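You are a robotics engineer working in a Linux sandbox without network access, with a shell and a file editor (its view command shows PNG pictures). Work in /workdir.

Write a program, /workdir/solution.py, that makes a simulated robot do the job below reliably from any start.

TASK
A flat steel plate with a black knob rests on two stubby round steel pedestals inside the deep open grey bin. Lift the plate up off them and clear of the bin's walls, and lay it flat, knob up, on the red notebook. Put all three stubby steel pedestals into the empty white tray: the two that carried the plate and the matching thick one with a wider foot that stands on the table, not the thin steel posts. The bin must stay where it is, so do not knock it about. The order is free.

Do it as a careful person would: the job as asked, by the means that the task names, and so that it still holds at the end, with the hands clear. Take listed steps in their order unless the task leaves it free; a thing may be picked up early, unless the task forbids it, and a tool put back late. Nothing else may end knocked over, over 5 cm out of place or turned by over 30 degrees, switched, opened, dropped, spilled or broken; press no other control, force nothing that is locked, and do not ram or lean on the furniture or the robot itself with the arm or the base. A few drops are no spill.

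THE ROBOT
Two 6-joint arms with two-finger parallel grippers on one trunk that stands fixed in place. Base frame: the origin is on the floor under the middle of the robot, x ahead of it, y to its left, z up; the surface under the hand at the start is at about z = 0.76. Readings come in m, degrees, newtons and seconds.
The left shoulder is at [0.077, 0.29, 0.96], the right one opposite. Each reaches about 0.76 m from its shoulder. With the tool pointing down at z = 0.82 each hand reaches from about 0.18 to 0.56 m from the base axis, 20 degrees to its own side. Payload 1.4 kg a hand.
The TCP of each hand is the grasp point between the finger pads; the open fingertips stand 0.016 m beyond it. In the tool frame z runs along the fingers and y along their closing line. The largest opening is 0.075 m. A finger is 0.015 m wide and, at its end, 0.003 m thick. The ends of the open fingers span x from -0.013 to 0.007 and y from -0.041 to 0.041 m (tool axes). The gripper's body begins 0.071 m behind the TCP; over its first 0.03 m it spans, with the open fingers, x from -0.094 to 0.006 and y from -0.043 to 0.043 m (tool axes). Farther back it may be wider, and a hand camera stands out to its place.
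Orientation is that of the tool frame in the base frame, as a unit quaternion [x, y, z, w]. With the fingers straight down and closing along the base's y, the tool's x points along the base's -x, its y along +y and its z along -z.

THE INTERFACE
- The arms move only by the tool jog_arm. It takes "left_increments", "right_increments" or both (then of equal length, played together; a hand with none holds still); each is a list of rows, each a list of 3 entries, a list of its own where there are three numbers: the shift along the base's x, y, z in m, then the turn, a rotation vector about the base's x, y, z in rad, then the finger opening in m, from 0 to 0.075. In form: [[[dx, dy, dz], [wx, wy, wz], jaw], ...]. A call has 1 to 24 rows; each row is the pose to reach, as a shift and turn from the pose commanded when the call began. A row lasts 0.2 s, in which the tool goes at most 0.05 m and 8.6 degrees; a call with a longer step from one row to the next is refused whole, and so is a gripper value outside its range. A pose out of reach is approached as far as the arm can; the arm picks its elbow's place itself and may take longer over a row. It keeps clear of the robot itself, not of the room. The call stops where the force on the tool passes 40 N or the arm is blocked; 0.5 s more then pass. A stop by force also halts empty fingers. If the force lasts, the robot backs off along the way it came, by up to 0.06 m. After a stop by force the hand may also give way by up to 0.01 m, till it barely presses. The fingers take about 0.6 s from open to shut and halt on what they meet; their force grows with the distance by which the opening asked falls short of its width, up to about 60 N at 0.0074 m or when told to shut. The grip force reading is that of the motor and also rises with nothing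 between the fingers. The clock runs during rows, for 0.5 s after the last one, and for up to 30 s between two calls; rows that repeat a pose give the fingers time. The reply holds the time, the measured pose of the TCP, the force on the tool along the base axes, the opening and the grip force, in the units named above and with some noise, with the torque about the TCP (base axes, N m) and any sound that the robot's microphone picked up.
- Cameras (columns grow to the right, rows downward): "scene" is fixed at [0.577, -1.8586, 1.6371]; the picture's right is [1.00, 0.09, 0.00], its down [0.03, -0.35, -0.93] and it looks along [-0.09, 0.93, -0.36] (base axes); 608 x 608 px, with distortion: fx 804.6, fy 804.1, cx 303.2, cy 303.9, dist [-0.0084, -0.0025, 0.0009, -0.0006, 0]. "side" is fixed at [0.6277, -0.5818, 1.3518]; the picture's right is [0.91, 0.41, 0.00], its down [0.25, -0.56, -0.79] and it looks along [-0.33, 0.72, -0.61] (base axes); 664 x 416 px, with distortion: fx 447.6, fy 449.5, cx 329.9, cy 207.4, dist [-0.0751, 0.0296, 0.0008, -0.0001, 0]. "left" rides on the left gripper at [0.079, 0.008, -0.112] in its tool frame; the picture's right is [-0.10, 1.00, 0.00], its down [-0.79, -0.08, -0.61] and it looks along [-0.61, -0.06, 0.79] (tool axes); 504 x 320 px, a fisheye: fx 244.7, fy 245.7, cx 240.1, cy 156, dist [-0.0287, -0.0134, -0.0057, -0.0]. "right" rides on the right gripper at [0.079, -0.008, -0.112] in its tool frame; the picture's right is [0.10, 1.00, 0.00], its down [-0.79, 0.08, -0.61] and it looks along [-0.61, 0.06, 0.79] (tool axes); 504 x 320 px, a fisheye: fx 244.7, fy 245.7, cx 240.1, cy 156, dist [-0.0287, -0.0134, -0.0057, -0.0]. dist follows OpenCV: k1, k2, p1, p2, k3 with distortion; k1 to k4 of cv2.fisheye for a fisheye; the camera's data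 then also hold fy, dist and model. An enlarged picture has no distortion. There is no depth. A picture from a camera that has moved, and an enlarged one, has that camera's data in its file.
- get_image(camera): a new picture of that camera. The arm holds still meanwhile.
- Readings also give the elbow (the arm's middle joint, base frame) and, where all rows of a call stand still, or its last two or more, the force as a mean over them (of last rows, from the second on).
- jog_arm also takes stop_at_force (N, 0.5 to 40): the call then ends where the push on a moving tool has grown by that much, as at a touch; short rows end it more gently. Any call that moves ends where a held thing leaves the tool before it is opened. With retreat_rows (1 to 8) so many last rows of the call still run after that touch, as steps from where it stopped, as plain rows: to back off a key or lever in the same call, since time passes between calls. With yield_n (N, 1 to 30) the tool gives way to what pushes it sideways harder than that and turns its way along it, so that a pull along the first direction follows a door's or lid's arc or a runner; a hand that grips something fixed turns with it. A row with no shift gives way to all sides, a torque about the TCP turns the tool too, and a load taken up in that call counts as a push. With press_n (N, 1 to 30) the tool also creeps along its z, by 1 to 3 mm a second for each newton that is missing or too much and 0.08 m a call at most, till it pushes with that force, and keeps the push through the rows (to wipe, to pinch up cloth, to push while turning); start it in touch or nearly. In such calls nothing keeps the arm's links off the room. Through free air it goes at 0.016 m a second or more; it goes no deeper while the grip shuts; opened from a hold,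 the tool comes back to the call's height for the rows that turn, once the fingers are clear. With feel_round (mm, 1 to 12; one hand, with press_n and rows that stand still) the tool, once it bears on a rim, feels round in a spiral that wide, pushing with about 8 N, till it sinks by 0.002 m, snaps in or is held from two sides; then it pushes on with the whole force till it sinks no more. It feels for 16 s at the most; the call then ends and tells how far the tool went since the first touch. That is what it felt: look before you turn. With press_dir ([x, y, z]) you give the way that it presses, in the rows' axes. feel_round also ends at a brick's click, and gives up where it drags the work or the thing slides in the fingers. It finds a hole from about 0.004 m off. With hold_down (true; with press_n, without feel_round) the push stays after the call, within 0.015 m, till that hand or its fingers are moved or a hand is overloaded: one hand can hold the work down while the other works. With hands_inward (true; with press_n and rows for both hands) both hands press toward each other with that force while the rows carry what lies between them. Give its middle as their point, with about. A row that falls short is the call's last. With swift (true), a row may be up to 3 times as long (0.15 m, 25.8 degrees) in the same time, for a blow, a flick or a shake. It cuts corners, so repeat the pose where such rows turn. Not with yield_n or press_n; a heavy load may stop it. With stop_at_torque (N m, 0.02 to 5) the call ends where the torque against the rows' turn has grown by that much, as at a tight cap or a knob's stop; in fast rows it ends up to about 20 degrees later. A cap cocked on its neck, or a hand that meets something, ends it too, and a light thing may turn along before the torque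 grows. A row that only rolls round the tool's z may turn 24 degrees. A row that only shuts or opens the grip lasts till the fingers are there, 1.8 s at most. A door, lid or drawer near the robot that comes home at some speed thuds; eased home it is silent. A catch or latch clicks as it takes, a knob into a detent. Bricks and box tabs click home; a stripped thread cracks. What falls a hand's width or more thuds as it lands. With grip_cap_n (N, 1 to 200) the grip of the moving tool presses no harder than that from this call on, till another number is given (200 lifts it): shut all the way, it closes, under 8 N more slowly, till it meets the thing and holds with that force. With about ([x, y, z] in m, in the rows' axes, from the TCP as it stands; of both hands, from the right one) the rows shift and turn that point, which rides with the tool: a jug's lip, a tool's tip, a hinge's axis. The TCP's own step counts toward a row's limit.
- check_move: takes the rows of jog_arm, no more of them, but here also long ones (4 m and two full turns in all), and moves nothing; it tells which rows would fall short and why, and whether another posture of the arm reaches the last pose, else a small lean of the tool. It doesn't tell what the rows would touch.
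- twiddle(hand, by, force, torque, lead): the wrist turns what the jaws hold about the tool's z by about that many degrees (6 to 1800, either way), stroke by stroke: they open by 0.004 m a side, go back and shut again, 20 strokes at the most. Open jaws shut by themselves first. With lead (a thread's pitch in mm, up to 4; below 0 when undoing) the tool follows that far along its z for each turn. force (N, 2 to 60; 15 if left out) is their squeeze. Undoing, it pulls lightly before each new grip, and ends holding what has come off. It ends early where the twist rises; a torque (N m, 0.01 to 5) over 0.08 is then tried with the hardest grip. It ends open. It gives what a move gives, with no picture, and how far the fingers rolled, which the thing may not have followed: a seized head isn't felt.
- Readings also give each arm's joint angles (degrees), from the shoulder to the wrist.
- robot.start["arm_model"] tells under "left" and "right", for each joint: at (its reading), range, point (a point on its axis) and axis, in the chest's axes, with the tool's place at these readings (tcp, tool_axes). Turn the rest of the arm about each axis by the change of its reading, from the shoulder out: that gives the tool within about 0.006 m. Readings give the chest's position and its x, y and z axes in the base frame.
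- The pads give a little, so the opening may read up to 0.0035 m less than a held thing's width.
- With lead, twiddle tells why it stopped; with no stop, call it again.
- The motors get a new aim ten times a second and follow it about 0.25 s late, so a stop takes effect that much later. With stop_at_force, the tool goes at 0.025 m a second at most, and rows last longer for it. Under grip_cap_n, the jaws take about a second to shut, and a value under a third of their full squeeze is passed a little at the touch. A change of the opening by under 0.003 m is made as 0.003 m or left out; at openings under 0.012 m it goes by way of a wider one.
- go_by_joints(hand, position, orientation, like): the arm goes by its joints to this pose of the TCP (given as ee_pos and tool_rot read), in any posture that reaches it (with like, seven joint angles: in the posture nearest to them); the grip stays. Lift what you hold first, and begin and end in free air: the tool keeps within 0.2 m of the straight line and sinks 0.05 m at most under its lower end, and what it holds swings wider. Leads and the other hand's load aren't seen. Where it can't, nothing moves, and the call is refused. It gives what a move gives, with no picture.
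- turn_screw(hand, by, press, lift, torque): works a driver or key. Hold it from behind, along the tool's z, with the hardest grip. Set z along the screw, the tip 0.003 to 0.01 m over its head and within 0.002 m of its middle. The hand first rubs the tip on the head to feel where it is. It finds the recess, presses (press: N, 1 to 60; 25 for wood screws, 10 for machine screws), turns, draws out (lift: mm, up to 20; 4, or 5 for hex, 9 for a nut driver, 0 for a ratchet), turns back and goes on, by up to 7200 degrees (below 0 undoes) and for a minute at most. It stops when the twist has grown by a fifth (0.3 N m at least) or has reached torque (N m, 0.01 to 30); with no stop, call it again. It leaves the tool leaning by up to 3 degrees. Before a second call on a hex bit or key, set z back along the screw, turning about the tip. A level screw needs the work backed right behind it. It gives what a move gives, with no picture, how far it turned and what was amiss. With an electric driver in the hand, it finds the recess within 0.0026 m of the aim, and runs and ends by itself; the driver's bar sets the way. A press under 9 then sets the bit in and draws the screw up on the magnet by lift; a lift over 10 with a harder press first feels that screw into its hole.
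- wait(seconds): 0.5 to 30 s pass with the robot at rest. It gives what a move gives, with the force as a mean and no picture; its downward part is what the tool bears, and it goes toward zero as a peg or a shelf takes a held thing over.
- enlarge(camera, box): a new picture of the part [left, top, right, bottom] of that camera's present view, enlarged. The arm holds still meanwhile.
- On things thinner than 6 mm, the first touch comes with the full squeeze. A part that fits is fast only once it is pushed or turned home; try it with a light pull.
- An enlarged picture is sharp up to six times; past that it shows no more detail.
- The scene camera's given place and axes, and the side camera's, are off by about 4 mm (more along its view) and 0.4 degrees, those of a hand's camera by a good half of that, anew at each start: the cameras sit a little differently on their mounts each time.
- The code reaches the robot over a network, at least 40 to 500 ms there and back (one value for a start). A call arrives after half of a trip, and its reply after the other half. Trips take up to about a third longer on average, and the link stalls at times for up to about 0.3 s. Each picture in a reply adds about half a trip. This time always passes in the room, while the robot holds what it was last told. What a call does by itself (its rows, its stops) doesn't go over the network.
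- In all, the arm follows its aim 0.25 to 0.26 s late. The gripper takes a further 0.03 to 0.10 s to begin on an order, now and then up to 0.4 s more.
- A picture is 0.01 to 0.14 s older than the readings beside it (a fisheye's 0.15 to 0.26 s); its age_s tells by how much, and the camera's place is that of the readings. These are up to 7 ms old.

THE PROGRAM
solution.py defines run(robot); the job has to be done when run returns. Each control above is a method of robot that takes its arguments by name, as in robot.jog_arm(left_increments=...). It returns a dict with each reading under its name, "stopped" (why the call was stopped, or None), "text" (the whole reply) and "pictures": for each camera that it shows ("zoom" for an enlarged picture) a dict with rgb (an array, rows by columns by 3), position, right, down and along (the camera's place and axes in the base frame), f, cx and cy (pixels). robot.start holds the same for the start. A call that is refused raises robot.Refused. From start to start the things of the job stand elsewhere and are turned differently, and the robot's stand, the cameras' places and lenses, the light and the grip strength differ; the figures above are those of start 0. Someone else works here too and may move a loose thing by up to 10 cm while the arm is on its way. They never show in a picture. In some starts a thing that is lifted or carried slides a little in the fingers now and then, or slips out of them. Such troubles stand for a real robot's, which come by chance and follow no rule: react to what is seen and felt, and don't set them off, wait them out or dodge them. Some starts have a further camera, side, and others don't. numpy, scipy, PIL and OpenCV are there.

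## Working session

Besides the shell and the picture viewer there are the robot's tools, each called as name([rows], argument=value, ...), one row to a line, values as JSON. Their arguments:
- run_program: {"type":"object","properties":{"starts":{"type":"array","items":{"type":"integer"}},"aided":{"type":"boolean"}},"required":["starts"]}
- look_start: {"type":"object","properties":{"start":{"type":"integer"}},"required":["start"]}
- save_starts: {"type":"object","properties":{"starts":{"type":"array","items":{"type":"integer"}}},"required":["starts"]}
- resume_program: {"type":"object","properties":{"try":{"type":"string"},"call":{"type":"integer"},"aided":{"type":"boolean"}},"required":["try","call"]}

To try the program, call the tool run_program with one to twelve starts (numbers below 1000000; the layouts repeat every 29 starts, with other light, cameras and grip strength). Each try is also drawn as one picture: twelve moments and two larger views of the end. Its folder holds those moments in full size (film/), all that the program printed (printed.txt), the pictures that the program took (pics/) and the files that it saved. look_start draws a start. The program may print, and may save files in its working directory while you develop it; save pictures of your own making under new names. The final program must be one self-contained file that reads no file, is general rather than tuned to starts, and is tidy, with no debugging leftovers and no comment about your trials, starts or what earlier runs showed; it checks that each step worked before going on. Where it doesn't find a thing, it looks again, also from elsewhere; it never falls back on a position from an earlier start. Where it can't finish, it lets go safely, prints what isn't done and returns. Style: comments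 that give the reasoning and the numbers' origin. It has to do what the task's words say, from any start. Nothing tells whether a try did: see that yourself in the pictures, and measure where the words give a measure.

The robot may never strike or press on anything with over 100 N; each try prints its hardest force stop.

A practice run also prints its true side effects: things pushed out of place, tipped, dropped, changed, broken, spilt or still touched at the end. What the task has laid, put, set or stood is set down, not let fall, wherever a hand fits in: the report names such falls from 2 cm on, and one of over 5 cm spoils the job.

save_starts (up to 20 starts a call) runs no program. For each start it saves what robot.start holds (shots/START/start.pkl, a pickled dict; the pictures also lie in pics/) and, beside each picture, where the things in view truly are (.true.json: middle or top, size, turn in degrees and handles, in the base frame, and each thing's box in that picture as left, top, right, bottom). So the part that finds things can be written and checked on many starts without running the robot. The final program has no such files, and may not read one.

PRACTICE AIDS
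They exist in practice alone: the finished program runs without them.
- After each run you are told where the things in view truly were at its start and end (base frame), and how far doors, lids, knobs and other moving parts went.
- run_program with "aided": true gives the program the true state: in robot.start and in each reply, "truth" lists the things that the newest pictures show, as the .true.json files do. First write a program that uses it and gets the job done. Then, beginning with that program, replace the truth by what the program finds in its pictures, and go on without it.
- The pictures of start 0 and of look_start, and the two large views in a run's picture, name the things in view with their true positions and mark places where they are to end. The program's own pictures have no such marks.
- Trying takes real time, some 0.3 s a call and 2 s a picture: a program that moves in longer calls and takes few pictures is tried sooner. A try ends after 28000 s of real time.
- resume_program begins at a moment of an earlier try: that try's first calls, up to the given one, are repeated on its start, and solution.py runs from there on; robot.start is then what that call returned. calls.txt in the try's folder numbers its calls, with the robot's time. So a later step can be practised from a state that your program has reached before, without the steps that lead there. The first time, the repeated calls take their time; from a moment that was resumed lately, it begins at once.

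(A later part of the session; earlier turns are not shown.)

```bash
cd /workdir && ls && wc -l src/* && cat build.sh && cat src/a_head.py src/b_view.py src/c_arm.py
```

```text
build.sh
cache
dev_c.py
dev_cache.py
dev_cam.py
dev_cmd.py
dev_f1.py
dev_f2.py
dev_g1.py
dev_g10.py
dev_g11.py
dev_g12.py
dev_g13.py
dev_g14.py
dev_g15.py
dev_g16.py
dev_g2.py
dev_g3.py
dev_g4.py
dev_g5.py
dev_g6.py
dev_g7.py
dev_g8.py
dev_g9.py
dev_h1.py
dev_head.py
dev_kin.py
dev_lay.py
dev_log.py
dev_mont.py
dev_n.sh
dev_p1.py
dev_p2.py
dev_p3.py
dev_p4.py
dev_p5.py
dev_p6.py
dev_p7.py
dev_p8.py
dev_pl.py
dev_rep.py
dev_s1.py
dev_t1.py
dev_t10.py
dev_t2.py
dev_t3.py
dev_t4.py
dev_t5.py
dev_t6.py
dev_t7.py
dev_t8.py
dev_t9.py
dev_tr.py
dev_truth.py
dev_v1.py
dev_v2.py
dev_z1.py
dev_z2.py
pics
runs
shots
solution.py
src
src_old1
start0
v
  109 src/a_head.py
  130 src/b_view.py
  331 src/c_arm.py
  157 src/d_find.py
  221 src/d_things.py
  192 src/e_plan.py
  267 src/f_job.py
   27 src/z_dev_drop.py
   19 src/z_dev_log.py
   15 src/z_dev_run.py
   26 src/z_dev_survey.py
 1494 total
#!/bin/sh
cd /workdir; cat src/a_*.py src/b_*.py src/c_*.py src/d_find.py src/d_things.py src/e_*.py src/f_*.py src/z_dev_log.py $1 src/z_dev_run.py > solution.py; python3 -c "import ast;ast.parse(open('solution.py').read())"; wc -l solution.py
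"""Move a knobbed plate from a bin onto a notebook, and three pedestals into a tray."""
import copy
from typing import NamedTuple

import cv2
import numpy as np
from scipy.optimize import least_squares
from scipy.spatial.transform import Rotation as Rot

# --------------------------------------------------------------------------- sizes
# Metres and radians throughout.  The sizes of the things are measured in calibrated pictures.
TABLE = 0.76                        # height of the bench top
PITCH = 0.025                       # spacing of its tapped holes (metric optical bench)
BIN_HALF = (0.073, 0.1155)          # to the middle of the 5 mm rim; the low wall is at -y
BIN_FLOOR, BIN_LOW_WALL, BIN_RIM = TABLE + 0.004, TABLE + 0.071, TABLE + 0.125
TRAY_HALF = (0.074, 0.054)          # to the middle of the 2 mm rim
TRAY_FLOOR, TRAY_RIM = TABLE + 0.004, TABLE + 0.018
BOOK_HALF, BOOK_TOP = (0.0733, 0.1045), TABLE + 0.013       # its red part, without the spiral
PLATE_HALF, PLATE_THICK = (0.058, 0.0825), 0.002
KNOB_R, KNOB_TOP = 0.0115, 0.028    # top: above the plate's underside
POST_R, FOOT_R, FOOT_H, POST_H = 0.0125, 0.016, 0.005, 0.038    # a pedestal

# The point between the pads, 12 mm from the finger ends and in the middle of their width
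# (tool axes), at which a thing is held.  All planned poses are poses of this point.
GRIP = np.array([-0.003, 0.0, 0.004])
JAW_WIDE = 0.075
JAW_OPEN = 0.041                    # 8 mm of play a side; wider fingers would fill the bin
FREE_AIR = TABLE + 0.21             # from here up a hand is clear of everything
UP = np.array([0.0, 0.0, 1.0])


class Trouble(Exception):
    """A step didn't work out; the main loop looks again and decides anew."""


def turn(axis, angle):
    """Rotation matrices about one axis, for any array of angles."""
    cross = np.cross(np.eye(3), axis)
    angle = np.asarray(angle, float)[..., None, None]
    return np.eye(3) + np.sin(angle) * cross + (1 - np.cos(angle)) * (cross @ cross)


def rotvec(matrix):
    return Rot.from_matrix(matrix).as_rotvec()


def from_rotvec(vector):
    return Rot.from_rotvec(vector).as_matrix()


def apply(matrix, vector):
    return np.einsum("...ij,...j->...i", matrix, vector)


def wrap(value, period):
    return (value + period / 2) % period - period / 2


def grid(*axes):
    """All combinations of the axes' values, one a row."""
    return np.stack(np.meshgrid(*axes, indexing="ij"), -1).reshape(-1, len(axes))


def spread(half, step):
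    """Values from -half to half, zero among them, about a step apart."""
    count = int(round(half / step))
    return np.arange(-count, count + 1) * half / max(count, 1)


def circle(radius, count):
    angles = np.linspace(0, 2 * np.pi, count, endpoint=False)
    return radius * np.c_[np.cos(angles), np.sin(angles)]


def frame_axes(frame):
    """Orientation of frames (x, y, z, yaw, lean about x, lean about y) of things."""
    frame = np.asarray(frame)
    lean = np.concatenate([frame[..., 4:], 0 * frame[..., :1]], -1)
    return from_rotvec(lean) @ turn(UP, frame[..., 3])


def to_world(frame, points):
    return np.asarray(points) @ frame_axes(frame).swapaxes(-1, -2) + frame[..., None, :3]


def to_frame(frame, points):
    return (np.asarray(points)[..., :3] - frame[:3]) @ frame_axes(frame)


def tool_axes(pose):
    """Orientation of poses (x, y, z, heading, tilt, roll) of a hand.

    With all angles 0 the fingers point down and close along y.  A tilt swings them up
    towards the heading, which lengthens the arm's reach and keeps the closing line level,
    as upright cylinders need it.  A roll leans the hand sideways, away from a wall.
    """
    pose = np.asarray(pose)
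    return (turn(UP, pose[..., 3]) @ turn([1, 0, 0], pose[..., 5]) @ turn([0, -1, 0], pose[..., 4])
            @ np.diag([-1.0, 1, -1]))


def in_hand(pose, points):
    """Where points, given in tool axes from the grip point, are in each of some poses."""
    return points @ tool_axes(pose).swapaxes(-1, -2) + pose[..., None, :3]


def raised(pose, height):
    return pose + np.array([0, 0, height, 0, 0, 0])


# ------------------------------------------------------------------------- pictures
def edge_slopes(image):
    """The image's gradient, scaled so that faint and strong edges both have a length near 1."""
    slopes = np.dstack(np.gradient(cv2.GaussianBlur(image, (0, 0), 0.7))[::-1])
    strongest = cv2.blur(cv2.dilate(np.linalg.norm(slopes, axis=2), np.ones((3, 3))), (3, 3))
    return slopes / (strongest + 0.03)[..., None]              # 0.03 is just above the grain


class View:
    """A picture with its lens and its place in the world."""

    def __init__(self, picture):
        self.rgb = picture["rgb"]
        self.place = np.array(picture["position"], float)
        self.axes = from_rotvec(rotvec(np.array([picture[k] for k in ("right", "down", "along")]).T))
        self.focal = np.array([picture["f"], picture.get("fy", picture["f"])])
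        self.centre = np.array([picture["cx"], picture["cy"]])
        self.fisheye = picture.get("model") == "fisheye"
        self.dist = np.array(picture.get("dist", np.zeros(5)), float)
        # Logarithms make contrasts independent of the light; the offset calms the grain
        # in dark parts.
        self.grey = np.log(self.rgb.astype(np.float32).mean(2) + 12)
        self.clear = np.ones(self.grey.shape, np.float32)      # 0 where the own hand is
        self.holes = np.zeros((0, 2))                          # the bench's, from below the camera
        red, green, blue = np.moveaxis(np.log(self.rgb.astype(np.float32) + 12), -1, 0)
        # The notebook's red is 2 to 4 times its green and blue; under 1.4 is a warm light.
        redness = np.clip(red - np.maximum(green, blue), 0.35, 0.8)
        self.edges = {"grey": edge_slopes(self.grey), "red": edge_slopes(redness)}

    def project(self, points):
        """Pixels of world points; far outside the picture for those that the lens can't see."""
        x, y, z = np.moveaxis((points - self.place) @ self.axes, -1, 0)
        k = self.dist
        if self.fisheye:
            r = np.hypot(x, y) + 1e-9
            t = np.arctan2(r, z)
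            scale = t * np.polyval([k[3], k[2], k[1], k[0], 1], t * t) / r
            u, v, seen = x * scale, y * scale, t < 1.1         # the lens's circle ends there
        else:
            a, b = x / np.maximum(z, 1e-3), y / np.maximum(z, 1e-3)
            r2 = a * a + b * b
            scale = np.polyval([k[4], k[1], k[0], 1], r2)
            u = a * scale + 2 * k[2] * a * b + k[3] * (r2 + 2 * a * a)
            v = b * scale + 2 * k[3] * a * b + k[2] * (r2 + 2 * b * b)
            seen = (z > 0) & (r2 < 1.5)
        pixels = np.stack([u, v], -1) * self.focal + self.centre
        pixels[~seen] = -999
        return pixels.astype(np.float32)

    @staticmethod
    def sample(image, pixels):
        """Values of an image at a table of pixels; 0 outside."""
        return cv2.remap(image, pixels, None, cv2.INTER_LINEAR)

    def take_mask(self, wide):
        """An enlarged view has the hand wherever the wide one from the same place has it."""
        pixels = np.moveaxis(np.indices(self.grey.shape)[::-1], 0, -1)
        rays = np.dstack([(pixels - self.centre) / self.focal, np.ones(self.grey.shape)])
        self.clear = wide.sample(wide.clear, wide.project(wide.place + rays @ self.axes.T))

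    def find_holes(self):
        """World places of small dark spots on the bench plane, as the view is posed now."""
        res = 0.0012
        steps = spread(0.36, res)
        middle = self.place[:2] + 0.15 * self.axes[:2, 2]
        plane = grid(middle[0] + steps, middle[1] + steps, [TABLE]).reshape(len(steps), -1, 3)
        pixels = self.project(plane)
        top = cv2.GaussianBlur(self.sample(self.grey, pixels), (0, 0), 1.2)
        # Skip far and grazing parts, where one hole spacing covers under 4.5 pixels.
        a, b = np.gradient(pixels, axis=(0, 1))
        detail = (np.abs(a[..., 0] * b[..., 1] - a[..., 1] * b[..., 0])
                  / (np.sqrt((a * a + b * b).sum(-1)) + 1e-9))
        usable = (detail * PITCH / res > 4.5) & (self.sample(self.clear, pixels) > 0.99)
        usable = cv2.erode(usable.astype(np.uint8), np.ones((13, 13)), borderValue=0) > 0
        # A hole (6 mm) is darker than everything on a ring of 7.5 mm radius round it.
        ring = cv2.circle(np.zeros((13, 13), np.uint8), (6, 6), 6, 1)
        depth = cv2.erode(top, ring) - top
        i, j = np.nonzero(usable & (depth > 0.035) & (top == cv2.erode(top, np.ones((11, 11)))))

        def vertex(before, after):
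            return 0.5 * (before - after) / np.maximum(before - 2 * top[i, j] + after, 1e-4)

        shift = np.c_[vertex(top[i - 1, j], top[i + 1, j]), vertex(top[i, j - 1], top[i, j + 1])]
        return plane[i, j] + np.c_[res * shift, np.zeros(len(i))]

    def lock(self, doubt):
        """Correct the view's pose so that the holes fall on whole multiples of the pitch.

        `doubt` is how far the orientation may be off.  Of the solutions whole cells apart,
        the nearest is taken.  Tells whether it worked.
        """
        rays = self.find_holes() - self.place
        if len(rays) < 20:
            return False
        k = 2 * np.pi / PITCH
        # Coarse search: the right tilt, yaw and height bring all spots into one phase.  The
        # steps keep spots 0.2 m from the middle within a sixth of the pitch.
        yaws = spread(doubt, 0.022)
        heights = (self.place[2] - TABLE) * np.exp(spread(0.7 * doubt, 0.02))
        similarity = (np.exp(1j * yaws)[:, None] * heights * k).astype(np.complex64)
        best = (0, None)
        for tilt in grid(spread(doubt, 0.028), spread(doubt, 0.028), [0.0]):
            d = rays @ from_rotvec(tilt).T
            z = similarity[..., None] * ((d[:, 0] + 1j * d[:, 1]) / -d[:, 2]).astype(np.complex64)
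            score = sum(np.hypot(np.cos(a).sum(-1), np.sin(a).sum(-1)) for a in (z.real, z.imag))
            i, j = np.unravel_index(score.argmax(), score.shape)
            if score[i, j] > best[0]:
                best = (score[i, j], np.r_[rotvec(turn(UP, yaws[i]) @ from_rotvec(tilt)),
                                           self.place[:2], TABLE + heights[j]])
        x = best[1]                                            # added turn, and new place

        def spots(x):
            d = rays @ from_rotvec(x[:3]).T
            return x[3:5] + d[:, :2] * (TABLE - x[5]) / d[:, 2:]

        x[3:5] -= np.angle(np.exp(1j * k * spots(x)).sum(0)) / k
        for gate in (0.005, 0.003, 0.0025):
            holes = PITCH * np.round(spots(x) / PITCH)
            fits = np.linalg.norm(spots(x) - holes, axis=1) < gate
            # The weak prior only decides what a narrow patch of holes leaves open.
            x = least_squares(lambda x: np.r_[(spots(x) - holes)[fits].ravel() / 0.001,
                                              np.r_[x[:3], 3 * (x[5] - self.place[2])] * 3 / doubt],
                              x, loss="soft_l1", x_scale=0.01).x
        if fits.sum() < max(20, 0.3 * len(rays)):              # chance would fit 3 %
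            return False
        self.axes, self.place = from_rotvec(x[:3]) @ self.axes, x[3:]
        self.holes = holes[fits] - self.place[:2]
        return True


# ----------------------------------------------------------------------------- arms
class Chain:
    """Kinematics of one arm as its motors see it, from the robot's own description."""

    def __init__(self, start, side):
        model = start["arm_model"][side]
        real = np.linalg.norm(model["axis"], axis=1) > 0.5     # one listed joint is a dummy
        chest, origin = np.array(start["chest axes"]).T, np.array(start["chest position"])
        self.rest = np.radians(model["at"])[real]
        self.limits = np.radians(model["range"])[real]
        self.points = np.array(model["point"])[real] @ chest.T + origin
        self.axes = np.array(model["axis"])[real] @ chest.T
        self.axes /= np.linalg.norm(self.axes, axis=1, keepdims=True)
        self.tool = from_rotvec(rotvec(chest @ np.array(model["tool_axes"]).T))
        self.grip = chest @ model["tcp"] + origin + self.tool @ GRIP

    def forward(self, q):
        """Grip point, tool axes and the joints' points, for any array of joint angles."""
        rotation, shift, joints = np.eye(3), np.zeros(np.shape(q)[:-1] + (3,)), []
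        for k, (point, axis) in enumerate(zip(self.points, self.axes)):
            joints.append(apply(rotation, point) + shift)
            rotation = rotation @ turn(axis, q[..., k] - self.rest[k])
            shift = joints[-1] - apply(rotation, point)
        return apply(rotation, self.grip) + shift, rotation @ self.tool, np.stack(joints, -2)

    def inverse(self, grip, axes):
        """Joint angles (elbow up) and the stretch left in the arm, below 0 if out of reach.

        A vertical joint turns a plane with three parallel joints; the last two axes meet in
        that plane, at the wrist.  Points of the plane are complex numbers, outward + i up.
        """
        base, shoulder, elbow, knuckle, fifth, sixth = self.points
        swing, roll, across = self.axes[4], self.axes[5], self.axes[1]
        outward = np.cross(across, UP)
        wrist = sixth + roll * ((fifth - sixth) @ roll)

        def planar(point):
            return (point - base) @ outward + 1j * point[..., 2]

        def angle(a, b, axis):
            return np.arctan2(np.cross(a, b) @ axis, (a * b).sum(-1) - (a @ axis) * (b @ axis))

        goal = grip + apply(axes, self.tool.T @ (wrist - self.grip))
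        azimuth = angle(outward, goal - base, UP)
        back = turn(UP, -azimuth)
        rest = back @ axes @ self.tool.T                       # what joints 2 to 6 must turn
        pointing, upright = apply(rest, roll), np.cross(swing, across)
< truncated lines 369-370 >
...ss, -1, 1)) - np.arcsin(roll @ across)) \
            * np.sign(np.cross(swing, upright) @ across)
        pitch = angle(upright, pointing, across)
        q6 = angle(swing, apply(turn(swing, -q5) @ turn(across, -pitch) @ rest, swing), roll)
        upper, fore = planar(elbow) - planar(shoulder), planar(knuckle) - planar(elbow)
        span = (planar(apply(back, goal - base) + base) - planar(shoulder)
                - (planar(wrist) - planar(knuckle)) * np.exp(-1j * pitch))
        cosine = (abs(span) ** 2 + abs(upper) ** 2 - abs(fore) ** 2) / (2 * abs(span * upper))
        upper_now = abs(upper) * np.exp(1j * (np.angle(span) + np.arccos(np.clip(cosine, -1, 1))))
        q2, q23 = np.angle(upper / upper_now), np.angle(fore / (span - upper_now))
        change = np.stack([azimuth * self.axes[0, 2], q2, q23 - q2, pitch - q23, q5, q6], -1)
        return self.rest + change, abs(upper) + abs(fore) - abs(span)


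def hand_shape(jaw):
    """Balls (x, y, z, radius) that outline the hand, in tool axes from the grip point.

    Taken from pictures of the hand: a finger is a triangle that widens to x = -0.094 and
    thickens to 24 mm; behind it come the rail, the round motor and the camera's stalk.
    """
    balls = []
    for z in np.linspace(0.016, -0.064, 11):
        front = np.interp(-z, [-0.016, 0.008, 0.028, 0.04, 0.048], [-0.01, -0.026, -0.045, -0.064, -0.094])
        thick = np.interp(-z, [-0.016, 0.012, 0.05], [0.003, 0.007, 0.024])
        for x in np.linspace(front, 0.007, 2 + int((0.007 - front) / 0.014)):
            balls += [(x, side * (jaw / 2 + y), z, 0) for side in (-1, 1) for y in (0, thick)]
    balls += [(x, y, -0.08, 0.011) for x, y in grid(np.linspace(-0.085, -0.003, 7), spread(0.033, 0.014))
              if abs(y) > 0.03 or abs(x + 0.044) > 0.04]
    balls += [(-0.044, 0, z, 0.031) for z in np.linspace(-0.1, -0.2, 6)]
    balls += [(x, 0, -0.122, 0.01) for x in np.linspace(-0.01, 0.07, 9)]
    balls += [(0.086, y, -0.121, 0.016) for y in (-0.01, 0.01)]
    return np.array(balls) - np.r_[GRIP, 0]


class Arm:
    """One arm with its camera, calibrated against the bench's holes as it works.

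    The true hand is up to 8 degrees and 2 cm from where it is read.  Offsets of the six
    joints, a small motion of the base and a small turn of the camera explain that to about
    a millimetre; these 15 numbers are fitted anew after every picture.
    """

    # Expected sizes of the 15 errors: joints (largest in the wrist), base turn, base shift
    # (which also takes up where the grid of holes begins), camera turn.
    ERROR_SIZES = np.r_[[0.015] * 3, 0.05, 0.04, 0.06, [0.015] * 3, 0.025, 0.025, 0.012, [0.004] * 3]
    PIVOT = np.array([0.4, 0.0, TABLE])

    def __init__(self, robot, side):
        self.robot, self.side = robot, side
        self.chain = Chain(robot.start, side)
        # It waits beside its shoulder, clear of the other arm's work, and watches from there.
        outward = 1 if side == "left" else -1
        self.parking = np.array([0.26, 0.45 * outward, FREE_AIR + 0.03, -0.7 * outward, 0.5, 0])
        self.errors = np.zeros(15)
        self.sightings = []                 # (joint angles, true place and axes of the camera)
        self.cells_known = False
        self.reply = robot.start
        self.command = self.joints()        # the joint angles last asked for
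        self.bias = 0                       # what is added to them against friction and sag
        self.jaw = JAW_WIDE
        grip, axes, _ = self.chain.forward(self.command)
        self.view = View(robot.start["pictures"][side])
        self.given_mount = (self.view.place - grip) @ axes     # the camera in tool axes
        self.mount_axes = axes.T @ self.view.axes
        self.mount = self.given_mount

    # ---- readings and calibration
    def width(self):
        return self.reply[self.side + "_gripper_width"]

    def holds(self):
        return self.jaw == 0 and self.width() > 0.01

    def joints(self):
        axes = Rot.from_quat(self.reply[self.side + "_tool_rot"]).as_matrix()
        return self.chain.inverse(self.reply[self.side + "_ee_pos"] + axes @ GRIP, axes)[0]

    def true_tool(self, q, errors=None):
        errors = self.errors if errors is None else errors
        grip, axes, _ = self.chain.forward(q + errors[:6])
        base = from_rotvec(errors[6:9])
        return apply(base, grip - self.PIVOT) + self.PIVOT + errors[9:12], base @ axes

    def pose(self):
        """Where the hand truly is."""
        grip, axes = self.true_tool(self.joints())
        heading = np.arctan2(-axes[0, 1], axes[1, 1])
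        return np.r_[grip, heading, np.arctan2(-axes[2, 0], -axes[2, 2]), np.arcsin(axes[2, 1])]

    def solve(self, poses):
        """Joint readings for true poses, and what is left of the reach and the joints' ranges."""
        back = from_rotvec(-self.errors[6:9])
        grip = apply(back, poses[..., :3] - self.errors[9:12] - self.PIVOT) + self.PIVOT
        q, stretch = self.chain.inverse(grip, back @ tool_axes(poses))
        q = q - self.errors[:6]
        play = np.minimum(q - self.chain.limits[:, 0], self.chain.limits[:, 1] - q).min(-1)
        # The readings must be within reach as well as the truth; 0.2 m is the hand's length.
        stretch = np.minimum(stretch, self.chain.inverse(*self.chain.forward(q)[:2])[1])
        return q, np.minimum(stretch, 0.2 * play)

    def misfit(self, errors):
        """How far the tool is from where each picture puts it: shift and turn."""
        q, places, axes = (np.array(column) for column in zip(*self.sightings))
        seen = axes @ self.mount_axes.T
        grip, tool = self.true_tool(q, errors)
        return np.c_[grip - (places - seen @ self.mount),
                     rotvec(tool @ from_rotvec(errors[12:]) @ seen.swapaxes(1, 2))]

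    def calibrate(self):
        # A picture gives the pose to about 1 mm and 0.003 rad.  The hand moves on from its
        # newest one, so that counts most.
        weights = np.outer([1] * (len(self.sightings) - 1) + [3],
                           [self.cells_known / 0.001] * 2 + [1 / 0.001] + [1 / 0.003] * 3)
        self.errors = least_squares(lambda errors: np.r_[(weights * self.misfit(errors)).ravel(), errors / self.ERROR_SIZES],
                                    self.errors, x_scale=self.ERROR_SIZES).x

    def count_cells(self):
        """Put the first pictures in the right cells of the grid, which holes alone can't tell.

        Their heights and orientations calibrate the arm well enough for that.
        """
        self.calibrate()
        gaps = self.misfit(self.errors)[:, :2] / PITCH
        common = np.angle(np.exp(2j * np.pi * gaps).sum(0)) / (2 * np.pi)
        print("   cells", (gaps - common).round(2).tolist())  # DEV
        for (_, place, _), cells in zip(self.sightings, np.round(gaps - common)):
            place[:2] += PITCH * cells                         # in place, so that the views follow
        self.cells_known = True
        self.calibrate()

    def renumber(self, offset):
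        """Move this arm's world, with its views, by whole cells."""
        self.errors[9:11] += offset
        for _, place, _ in self.sightings:
            place[:2] += offset

    def fit_mount(self, views):
        """Find the camera's true place on the hand from the outlines of the wide open fingers.

        It is up to 7 mm from the given one, which would shift every grasp by as much.
        """
        outline, outward = [], []
        for side in (-1, 1):
            for z in np.linspace(0.012, -0.046, 16):           # the outer edge of the back
                thick = np.interp(-z, [-0.012, 0.012, 0.046], [0.0023, 0.0062, 0.0204])
                outline.append((0.007, side * (JAW_WIDE / 2 + thick), z))
                outward.append((0, side, 0.3))
            for z, x, y in np.linspace((0.012, -0.011, 0.0006), (-0.026, -0.043, 0.002), 12):
                outline.append((x, side * (JAW_WIDE / 2 + y), z))      # the inner sloping edge
                outward.append((0, -side, 0))
        outline, outward = np.array(outline) - GRIP, 0.0007 * np.array(outward)
        mount = self.given_mount
        for step in (0.001, 0.00025):
            mounts = mount + grid(*[spread(9 * step, step)] * 3)
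            score = 0
            for view in filter(lambda view: view.fisheye, views):
                grey = cv2.GaussianBlur(view.grey, (0, 0), 1)
                outer, inner = (view.sample(grey, view.project(
                    (edge - mounts[:, None]) @ self.mount_axes @ view.axes.T + view.place))
                    for edge in (outline + outward, outline - outward))
                score = score + np.tanh((outer - inner) / 0.6).mean(1)     # fingers are dark
            mount = mounts[score.argmax()]
        self.mount = mount

    def look(self, target=None):
        """Take a picture, find its true pose and improve the calibration with it.

        Gives that view and, of a target, also an enlarged one.
        """
        picture = self.robot.get_image(camera=self.side)["pictures"][self.side]
        view = View(picture)
        read_axes = view.axes
        tool = view.axes @ self.mount_axes.T
        q = self.chain.inverse(view.place - tool @ self.given_mount, tool)[0]
        grip, axes = self.true_tool(q)
        view.place, view.axes = self.camera(grip, axes)
        self.mask_hand(view, grip, axes)
        doubt = (0.18, 0.07, 0.04, 0.01)[min(len(self.sightings), 3)]
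        if view.lock(doubt):
            self.sightings.append((q, view.place, view.axes))
            print(f"   [{self.side} lock {len(view.holes)}]", (-1e3 * self.misfit(self.errors)[-1]).round(1))  # DEV
            self.calibrate()
        self.view = view
        if target is None:
            return [view]
        # 200 pixels span the tray or the bin's floor, and come back over twice as sharp.
        middle = np.clip(view.project(target[None])[0], 100, np.subtract(view.grey.shape[::-1], 101))
        part = [int(middle[k] + side) for side in (-100, 100) for k in (0, 1)]
        close = View(self.robot.enlarge(camera=self.side, box=part)["pictures"]["zoom"])
        close.place, close.axes = view.place, view.axes @ read_axes.T @ close.axes
        close.take_mask(view)
        return [view, close]

    def camera(self, grip, axes):
        """Place and axes of the camera for a true pose of the tool."""
        axes = axes @ from_rotvec(self.errors[12:])
        return grip + axes @ self.mount, axes @ self.mount_axes

    def view_from(self, pose):
        """The last view as if taken in another pose, to tell what would show from there."""
        view = copy.copy(self.view)
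        view.place, view.axes = self.camera(pose[:3], tool_axes(pose))
        return view

    def mask_hand(self, view, grip, axes):
        """Mark the parts of the picture that the fingers and their rail hide."""
        balls = hand_shape(self.width())
        fingers = balls[balls[:, 3] == 0, :3]
        rail = grid([-0.094, 0.006], spread(0.045, 0.015), [-0.06, -0.09]) - GRIP
        for part in (fingers[fingers[:, 1] > 0], fingers[fingers[:, 1] < 0], rail):
            pixels = view.project(grip + part @ axes.T)
            cv2.fillConvexPoly(view.clear, cv2.convexHull(pixels[pixels[:, 0] > -999].astype(np.int32)), 0)
        view.clear = cv2.erode(view.clear, np.ones((9, 9)), borderValue=0)

    # ---- motion
    def play(self, angles, step=0.02, rest=1):
        """Command a list of joint angles, in rows of at most `step` metres and 0.1 rad."""
        rows = [self.command]
        for q in np.clip(angles, *(self.chain.limits + (0.02, -0.02)).T):      # a degree to spare
            grips, axes, _ = self.chain.forward(np.array([rows[-1], q]))
            length = max(np.linalg.norm(grips[1] - grips[0]) / step,
                         np.linalg.norm(rotvec(axes[1] @ axes[0].T)) / 0.1)
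            rows += list(np.linspace(rows[-1], q, int(length + 0.95) + 1)[1:]) or [q]
        rows = rows[1:] + [rows[-1]] * rest                    # the arm trails by over a row
        for first in range(0, len(rows), 24):
            batch = np.array([self.command] + rows[first:first + 24])
            grips, axes, _ = self.chain.forward(batch)
            tcp = grips - axes @ GRIP
            increments = [[(p - tcp[0]).tolist(), rotvec(a @ axes[0].T).tolist(), self.jaw]
                          for p, a in zip(tcp[1:], axes[1:])]
            self.reply = self.robot.jog_arm(**{self.side + "_increments": increments})
            # Either ends the call early, and the next one counts from where the arm is then.
            if self.reply["stopped"] or "out of reach" in self.reply["text"]:
                self.command, self.bias = self.joints(), 0
                raise Trouble(f"the {self.side} arm {self.reply['stopped'] or 'fell short of a pose'}")
            self.command = batch[-1]

    def follow(self, poses, step=0.02, rest=1):
        """Go through true poses on straight lines, and make sure of having got there."""
        self.play(self.solve(densify(np.array(poses), step)[1:])[0] + self.bias, step, rest)
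        # Friction and a load leave it up to 15 mm off; twice that, and it has met something.
        if np.linalg.norm(self.pose()[:3] - poses[-1][:3]) > 0.03:
            raise Trouble(f"the {self.side} arm is held back")

    def make_up(self, pose):
        """Friction and sag leave the hand short of a pose: add what is missing from now on."""
        goal = self.solve(pose)[0]
        self.bias = self.command + 0.8 * (goal - self.joints()) - goal
        return goal

    def settle(self, pose, tolerance=0.001):
        for _ in range(4):
            if np.linalg.norm(self.pose()[:3] - pose[:3]) < tolerance:
                break
            self.play([self.make_up(pose) + self.bias], rest=0)

    def creep(self, poses):
        """Follow a narrow way, making up for the errors after every second pose."""
        for first in range(0, len(poses) - 1, 2):
            self.follow(poses[first:first + 3], 0.011, rest=0)
            print("      creep", (1e3 * (self.pose() - poses[first:first + 3][-1])).round(1), self.width())  # DEV
            self.make_up(poses[first:first + 3][-1])

    def fly(self, *poses):
        """A quick move through free air."""
        self.bias = 0
        self.follow([self.pose(), *poses], 0.03, rest=2)

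    def set_jaw(self, opening):
        self.jaw = opening
        self.play([self.command], rest=2)


def densify(poses, step, turn_step=0.1):
    """Poses along a polyline, no more than a step apart in place and in angle."""
    change = np.diff(poses, axis=0)
    lengths = np.maximum(np.linalg.norm(change[:, :3], axis=1) / step,
                         np.linalg.norm(change[:, 3:], axis=1) / turn_step)
    along = np.r_[0, np.cumsum(lengths + 1e-9)]
    marks = np.linspace(0, along[-1], int(along[-1]) + 2)
    return np.stack([np.interp(marks, along, column) for column in poses.T], -1)
```

```bash
cd /workdir && cat src/d_find.py src/d_things.py
```

```text
# ------------------------------------------------------------------- finding things
# A shape is a table of points on a thing's edges, in its own frame.  Columns: place; direction;
# whether the point belongs to a round outline, which is the same from whichever side it is
# seen; and whether it shows only from above (1), only from below (-1) or always (0).
def line(start, end, step, round_=False):
    length = np.linalg.norm(np.subtract(end, start))
    points = np.linspace(start, end, 2 + int(length / step))
    return np.c_[points, np.tile(np.r_[np.subtract(end, start) / length, round_, 0], (len(points), 1))]


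def box(half, z, step=0.005):
    """The four sides of a level rectangle, the one at -y first."""
    corners = [(x * half[0], y * half[1], z) for x, y in ((-1, -1), (1, -1), (1, 1), (-1, 1), (-1, -1))]
    return [line(a, b, step) for a, b in zip(corners, corners[1:])]


def ring(radius, z, count, face=1):
    """The edge of a cylinder's top (1) or bottom (-1), whose far half the cylinder may hide."""
    (x, y), one = circle(1, count).T, np.ones(count)
    return np.c_[radius * x, radius * y, z * one, -y, x, 0 * one, one, face * (x < 0.01)]


def flanks(radius, low, high):
    return [line((0, y, low), (0, y, high), 0.003, True) for y in (-radius, radius)]


def behind_walls(bin_, eye, points):
    """Whether a wall of the bin stands between the eye and each point."""
    eye = to_frame(bin_, eye)
    rays = to_frame(bin_, points) - eye + 1e-9
    hidden = False
    for k, side, top in ((0, -1, BIN_RIM), (0, 1, BIN_RIM), (1, 1, BIN_RIM), (1, -1, BIN_LOW_WALL)):
        share = (side * BIN_HALF[k] - eye[k]) / rays[..., k]
        hidden = hidden | ((0 < share) & (share < 1) & (eye[2] + share * rays[..., 2] < top - bin_[2])
                           & (abs(eye[1 - k] + share * rays[..., 1 - k]) < BIN_HALF[1 - k]))
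    return hidden


class Finder:
    """Finds shapes in views that have their true poses, minding what the bin hides."""

    def __init__(self, views, bin_=None, channel="grey"):
        self.views, self.bin, self.channel = views, bin_, channel

    def sight(self, view, points):
        """Pixels of points, and how much the view counts there: by its detail, if they show."""
        pixels = view.project(points)
        detail = 1e-6 * view.focal.prod() / ((points - view.place) ** 2).sum(-1)   # pixels a mm2
        weight = view.sample(view.clear, pixels) * np.minimum(detail, 1)
        if self.bin is not None:
            weight[behind_walls(self.bin, view.place, points)] = 0
        return pixels, weight

    def edge_map(self, xs, ys, z):
        """How clearly the views agree on an edge at each place of a level plane.

        Only edges that truly lie at that height fall on the same place in all views.  The
        channels are cosine and sine of twice the edge's angle: disordered edges cancel out,
        and it doesn't matter which side is dark, since steel mirrors its surroundings.
        """
        plane = grid(xs, ys, [z]).reshape(len(xs), len(ys), 3)
        total, weights = 0, 0
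        for view in self.views:
            pixels, weight = self.sight(view, plane)
            slopes = view.sample(view.edges[self.channel], pixels)
            a, b = np.gradient(pixels, axis=(0, 1))
            along = 1j * (a * slopes).sum(-1) - (b * slopes).sum(-1)
            total = total + weight * np.linalg.norm(slopes, axis=-1) * (along / (abs(along) + 1e-9)) ** 2
            weights = weights + weight
        return (np.dstack([total.real, total.imag]) / (weights + 0.15)[..., None]).astype(np.float32)

    def scan(self, shape, area, heights, yaws, count=1):
        """The best few frames, 2 cm apart, of a shape's level edges on a 2 mm raster."""
        res, shape = 0.002, shape[shape[:, 5] == 0]
        size = int(np.hypot(*shape[:, :2].T).max() / res) + 2
        xs, ys = (np.arange(low - res * size, high + res * size, res) for low, high in area)
        frames = grid(xs[size:-size], ys[size:-size], [0], [0], [0], [0])
        best = np.full(len(frames), -np.inf)
        for height in heights:
            layers = [(self.edge_map(xs, ys, height + z), shape[shape[:, 2] == z])
                      for z in np.unique(shape[:, 2])]
            for yaw in yaws:
                scores = 0
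                for edges, layer in layers:
                    cells = np.round(layer[:, :3] @ turn(UP, yaw)[:2].T / res).astype(int) + size
                    angles = 2 * (np.arctan2(layer[:, 4], layer[:, 3]) + yaw)
                    stencil = np.zeros((2 * size + 1, 2 * size + 1, 2), np.float32)
                    np.add.at(stencil, tuple(cells.T), np.c_[np.cos(angles), np.sin(angles)])
                    scores = scores + cv2.matchTemplate(edges, stencil, cv2.TM_CCORR).ravel()
                frames[scores > best, 2:4] = height, yaw
                best = np.maximum(best, scores)
        found = []
        for _ in range(count):
            found.append(frames[best.argmax()])
            best[np.linalg.norm(frames[:, :2] - found[-1][:2], axis=1) < 0.02] = -np.inf
        return np.array(found)

    def sweep(self, shape, middle, turns, count):
        """The best few frames of a leaning shape near a place, its foot a pedestal high at most."""
        res, layers, shape = 0.003, 16, shape[shape[:, 5] == 0]
        xs, ys = (centre + spread(0.15, res) for centre in middle[:2])
        zs = TABLE + np.arange(0, 0.22, res)
        # How well an edge at each of 12 angles fits at each point in space.
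        fits = np.stack([self.edge_map(xs, ys, z) for z in zs], 2) @ circle(1, 12).T
        fits = np.ascontiguousarray(np.moveaxis(fits, -1, 0), np.float32)
        frames, best = np.c_[np.zeros((len(turns), 3)), turns], []
        for frame in frames:
            points, along = to_world(frame, shape[:, :3]), to_world(frame, shape[:, 3:6])
            cells = np.round((points - points.min(0)) / res).astype(int)
            angles = np.round(np.arctan2(along[:, 1], along[:, 0]) * 12 / np.pi).astype(int) % 12
            a, b = len(xs) - cells[:, :2].max(0)
            scores = sum(fits[n, i:i + a, j:j + b, k:k + layers] for n, (i, j, k) in zip(angles, cells))
            i, j, k = np.unravel_index(scores.argmax(), scores.shape)
            frame[:3] = (xs[i], ys[j], zs[k]) - points.min(0)
            best.append(scores.max())
        return frames[np.argsort(best)[-count:]]

    def score(self, shape, frames):
        """How well the pictures' edges follow a shape in each frame: 0 by chance, 1 at best."""
        axes = frame_axes(frames)
        total, weights = 0, 0
        for view in self.views:
            eye = apply(axes.swapaxes(1, 2), view.place - frames[:, :3])
            facing = axes @ turn(UP, np.arctan2(eye[:, 1], eye[:, 0]))
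            points, along = (np.where(shape[:, 6:7] > 0, part @ facing.swapaxes(1, 2), part @ axes.swapaxes(1, 2))
                             for part in (shape[:, :3], shape[:, 3:6]))
            points += frames[:, None, :3]
            pixels, weight = self.sight(view, points)
            weight *= eye[:, 2:] * shape[:, 7] >= 0
            u, v = np.moveaxis(view.project(points + 0.001 * along) - pixels, -1, 0)
            a, b = np.moveaxis(view.sample(view.edges[self.channel], pixels), -1, 0)
            fit = ((a * v - b * u) ** 2 - (a * u + b * v) ** 2) / (np.hypot(a, b) * (u * u + v * v) + 1e-9)
            total, weights = total + (weight * fit).mean(1), weights + weight.mean(1)
        return total / (weights + 0.15)

    def fit(self, shape, frames, freedom):
        """The best (score, frame) near some frames: vary the best ones by less and less."""
        dice = np.random.default_rng(0)
        for scale in np.geomspace(1, 0.12, 3 + np.count_nonzero(freedom)):
            best = frames[np.argsort(-self.score(shape, frames))[:12]]
            frames = np.r_[best, np.resize(best, (150, 6)) + scale * dice.normal(0, freedom, (150, 6))]
        scores = self.score(shape, frames)
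        return scores.max(), frames[scores.argmax()]


def grid_offset(views, others):
    """The whole cells by which two arms' views disagree; holes alone can't tell them."""
    xs, ys = np.arange(0.25, 0.75, PITCH / 10), np.arange(-0.3, 0.5, PITCH / 10)
    scores = 0
    for channel in ("grey", "red"):                            # the tray and the notebook
        ours, theirs = (Finder(group, None, channel).edge_map(xs, ys, TRAY_RIM - 0.003)
                        for group in (views, others))
        scores = scores + cv2.matchTemplate(ours, theirs[30:-30, 30:-30], cv2.TM_CCORR)[::10, ::10]
    print("offset scores", np.sort(scores.ravel())[::-1][:4].round())  # DEV
    return PITCH * (np.array(np.unravel_index(scores.argmax(), scores.shape)) - 3)


# --------------------------------------------------------------------------- things
def bin_shape():
    """The rim's three high sides, the ledge inside the back one, and the low wall's top."""
    x, y = BIN_HALF
    rim, low = BIN_RIM - TABLE - 0.002, BIN_LOW_WALL - TABLE - 0.001
    return np.concatenate([*box((x + 0.001, y + 0.0015), rim)[1:], box((x, y - 0.0055), rim)[2],
                           box((x, y - 0.004), low)[0]])


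BIN_SHAPE = bin_shape()
TRAY_SHAPE = np.concatenate(box(TRAY_HALF, TRAY_RIM - TABLE - 0.003, 0.004))
BOOK_SHAPE = np.concatenate(box(BOOK_HALF, BOOK_TOP - TABLE - 0.003))


class Thing:
    """Something to be carried.  Its frame stands on the middle of its underside."""

    def __init__(self, frame):
        self.frame = np.array(frame, float)

    def axis(self):
        return frame_axes(self.frame)[:, 2]

    def up(self):
        """The direction in the thing that is to point up when it is set down."""
        return self.axis()

    def lean(self):
        return np.arccos(np.clip(self.up()[2], -1, 1))

    def grip(self):
        """What leans does so towards a wall, so it is taken a few millimetres from there."""
        return self.frame[:3] + (self.GRIP_HEIGHT - 0.008) * self.axis() + 0.008 * UP

    def hull(self):
        """The points that could catch on something, from the grip point, once it is level."""
        return (self.BASE - to_frame(self.frame, self.grip())) @ turn(UP, self.frame[3]).T


class Plate(Thing):
    NAME, WIDTHS = "plate", (2 * KNOB_R - 0.006, 2 * KNOB_R + 0.004)
    GRIP_HEIGHT = KNOB_TOP - 0.006      # on the knob's head, the finger ends 1 cm off the plate
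    SKEW = 0.4
    BASE = grid(spread(PLATE_HALF[0], 0.01), spread(PLATE_HALF[1], 0.01), [0])
    KNOB = np.concatenate([ring(KNOB_R, KNOB_TOP, 24), *flanks(KNOB_R, 0.006, KNOB_TOP - 0.002)])
    SHAPE = np.concatenate([*box(PLATE_HALF, PLATE_THICK, 0.007), KNOB])

    def blocks(self):
        return [block(self.frame, (0, 0), PLATE_HALF, self.frame[2] + PLATE_THICK - 0.005),
                block(self.frame, (0, 0), (0, 0), self.frame[2] + KNOB_TOP, KNOB_R)]


class Pedestal(Thing):
    NAME, WIDTHS = "pedestal", (2 * POST_R - 0.006, 2 * FOOT_R + 0.003)
    GRIP_HEIGHT = POST_H - 0.010        # well above its centre of mass, so it hangs upright
    SKEW = 0.8
    BASE = ring(FOOT_R, 0, 24)[:, :3]
    # The top with the screw in its middle, the shaft, and the foot; the edges are chamfered.
    SHAPE = np.concatenate([ring(POST_R - 0.0005, POST_H, 28), ring(FOOT_R - 0.0003, 0.0005, 32, -1),
                            *flanks(POST_R - 0.0005, FOOT_H + 0.003, POST_H - 0.002)])

    def blocks(self):
        return [block(self.frame, (0, 0), (0, 0), self.frame[2] + POST_H, (POST_R + FOOT_R) / 2)]


class FallenPedestal(Pedestal):
    """It rests on the rims of its foot and its top, and is carried as it lies."""

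    SKEW = 0.5
    LEAN = np.pi / 2 + (FOOT_R - POST_R) / (POST_H - FOOT_H)
    # Roughly, from above: the polished shaft is streaked lengthwise, with edges across its ends.
    PLAN = np.concatenate([line((-0.013, y, 0), (0.013, y, 0), 0.002) for y in spread(0.014, 0.002)]
                          + [line((end * x, -0.014, 0), (end * x, 0.014, 0), 0.002)
                             for end in (-1, 1) for x in np.arange(0.015, 0.026, 0.002)])

    @classmethod
    def guesses(cls, match):
        """Frames round a match of the plan, which doesn't tell at which end the foot is."""
        along, across, yaw, end = grid(spread(0.009, 0.003) - POST_H / 2, spread(0.004, 0.002),
                                       spread(0.15, 0.15), [0, np.pi]).T
        way = np.exp(1j * (match[3] + yaw + end))
        foot, lean = complex(*match[:2]) + (along + 1j * across) * way, 1j * cls.LEAN * way
        return np.c_[foot.real, foot.imag, match[2] + 0 * yaw, 0 * yaw, lean.real, lean.imag]

    def up(self):
        return UP

    def grip(self):
        # Clear of the foot, and 5 mm above the axis to keep the finger ends off the floor.
        return self.frame[:3] + 0.023 * self.axis() + 0.005 * UP

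    def hull(self):
        return to_world(self.frame, np.r_[self.BASE, ring(POST_R, POST_H, 24)[:, :3]]) - self.grip()

    def blocks(self):
        x, y, _ = self.axis()
        plan = np.r_[self.frame[:3], np.arctan2(y, x)]
        return [block(plan, (POST_H / 2, 0), (POST_H / 2 - 0.01, 0.004), self.frame[2] + FOOT_R, 0.01)]


def inside(frame, half, points):
    return (abs(to_frame(frame, points)[..., :2]) < half).all(-1)


class Scene:
    """Where everything is, as last seen.

    The least scores lie between what the things and what their best look-alikes reach.
    """

    AREA = ((0.26, 0.7), (-0.5, 0.45))                         # the bench within the arms' reach
    HALF_TURN = np.radians(np.arange(0, 180, 3))

    def __init__(self):
        self.bin = self.tray = self.book = self.plate = None
        self.pedestals = []
        self.bare = set()                   # the cells of the bench whose holes have been seen

    def things(self):
        return [thing for thing in (self.plate, *self.pedestals) if thing]

    def in_bin(self, point):
        return inside(self.bin, BIN_HALF, point)

    def in_tray(self, thing):
        """Within the rim, and no higher than the floor of the tray would bear it."""
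        grip = thing.grip()
        return inside(self.tray, np.subtract(TRAY_HALF, 0.01), grip) and grip[2] < TRAY_FLOOR + POST_H

    def walls(self):
        """The bin, with the ledge inside its back and the lips beside its low wall; the tray."""
        x, y = BIN_HALF
        return [*wall_blocks(self.bin, BIN_HALF, 0.0025, BIN_RIM, BIN_LOW_WALL),
                block(self.bin, (0, y - 0.004), (x, 0.005), BIN_RIM),
                *(block(self.bin, (side * (x - 0.005), -y), (0.007, 0.0025), BIN_RIM) for side in (-1, 1)),
                *wall_blocks(self.tray, TRAY_HALF, 0.002, TRAY_RIM, TRAY_RIM)]

    def far_edge(self):
        """Beyond this x the bench holds other people's gear.

        A hand or the plate sticks out 0.1 m from the grip point, and no more is needed.
        """
        return max(self.bin[0], self.tray[0], self.book[0]) + 0.12

    def find(self, finder, name, shape, yaws, least, known):
        """The frame of something that stands flat on the bench."""
        freedom = [0.0015, 0.0015, 0, 0.02, 0, 0]
        score, frame = (0, None) if known is None else finder.fit(shape, known[None], freedom)
        if score < 1.5 * least:
            score, frame = finder.fit(shape, finder.scan(shape, self.AREA, [TABLE], yaws, 3), freedom)
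        print("  ", name, round(float(score), 2), frame.round(4)[:4])  # DEV
        if score < least:
            raise Trouble(f"the {name} isn't in sight")
        return frame

    def update(self, views):
        for view in views:
            self.bare |= set(map(tuple, np.round((view.holes + view.place[:2]) / PITCH).astype(int)))
        self.bin = self.find(Finder(views), "bin", BIN_SHAPE, np.r_[self.HALF_TURN, self.HALF_TURN - np.pi], 0.25, self.bin)
        self.book = self.find(Finder(views, self.bin, "red"), "notebook", BOOK_SHAPE, self.HALF_TURN, 0.2, self.book)
        finder = Finder(views, self.bin)
        self.plate = self.find_plate(finder)
        if self.tray is None or not inside(self.plate.frame, PLATE_HALF, self.tray):
            self.tray = self.find(finder, "tray", TRAY_SHAPE, self.HALF_TURN, 0.28, self.tray)
        self.pedestals = self.find_pedestals(finder)

    def find_plate(self, finder):
        """Level on something, the likeliest first, or else leaning near where it last was."""
        last = self.plate.frame if self.plate else self.bin
        near = np.add.outer(last[:2], (-0.06, 0.06))
        best, best_frame = 0.3, None
        for area, height in ((near, BIN_FLOOR + POST_H), (self.AREA, BOOK_TOP + 0.002),
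                             (self.AREA, TABLE), (near, BIN_RIM), (near, None)):
            if height:
                guesses = finder.scan(Plate.SHAPE, area, [height], self.HALF_TURN, 3)
            else:
                turns = grid(self.HALF_TURN[::2], spread(0.96, 0.12), spread(0.96, 0.12))
                guesses = finder.sweep(Plate.SHAPE, last, turns[np.hypot(*turns[:, 1:].T) < 0.97], 100)
            # The bin, the tray and the notebook have straight edges too, but no knob.
            guesses = guesses[np.argsort(-finder.score(Plate.KNOB, guesses))[:20]]
            freedom = np.r_[[0.002] * 3, 0.03, [0 if height else 0.03] * 2]
            score, frame = finder.fit(Plate.SHAPE, guesses, freedom)
            knob = finder.score(Plate.KNOB, frame[None])[0]
            print("   plate", round(float(score), 2), round(float(knob), 2), frame.round(4))  # DEV
            # A free lean fits a level plate a little better by chance, hence its handicap.
            score = min(score * (1 if height else 0.9), knob + 0.05)
            if score > best:
                best, best_frame = score, frame
            if best > 0.4:                                     # beyond doubt
                break
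        if best_frame is None:
            raise Trouble("the plate isn't in sight")
        return Plate(best_frame)

    def find_pedestals(self, finder):
        """The three best matches; fallen ones are sought only if the standing ones leave doubt."""
        area = ((self.AREA[0][0], self.far_edge() - 0.02), self.AREA[1])

        def best_three(fits):
            found = []
            for score, thing in sorted(fits, key=lambda fit: -fit[0]):
                # The knob has much the same size, and the corners of bin and tray are round.
                mistaken = (inside(self.plate.frame, PLATE_HALF, thing.grip())
                            or crowding(self.walls(), to_world(thing.frame, [0.01 * UP, 0.028 * UP]), 0.004) > 2
                            or any(np.linalg.norm(thing.grip() - other.grip()) < 0.026 for _, other in found))
                if not mistaken: print("  ", type(thing).__name__, round(float(score), 2), thing.frame.round(4))  # DEV
                if score > 0.27 and not mistaken:
                    found.append((score, thing))
            return found[:3]

        fits = []
        for match in finder.scan(Pedestal.SHAPE, area, [TABLE + 0.002], [0], 10):
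            score, frame = finder.fit(Pedestal.SHAPE, match[None], [0.0015] * 3 + [0] * 3)
            fits.append((score, Pedestal(frame)))
        if sum(score > 0.35 for score, _ in best_three(fits)) < (1 if self.in_bin(self.plate.frame) else 3):
            for match in finder.scan(FallenPedestal.PLAN, area, [TABLE + FOOT_R + 0.002], self.HALF_TURN[::4], 15):
                score, frame = finder.fit(Pedestal.SHAPE, FallenPedestal.guesses(match), [0.001] * 3 + [0, 0.04, 0.04])
                fits.append((score, FallenPedestal(frame)))
        return [thing for _, thing in best_three(fits)]
```

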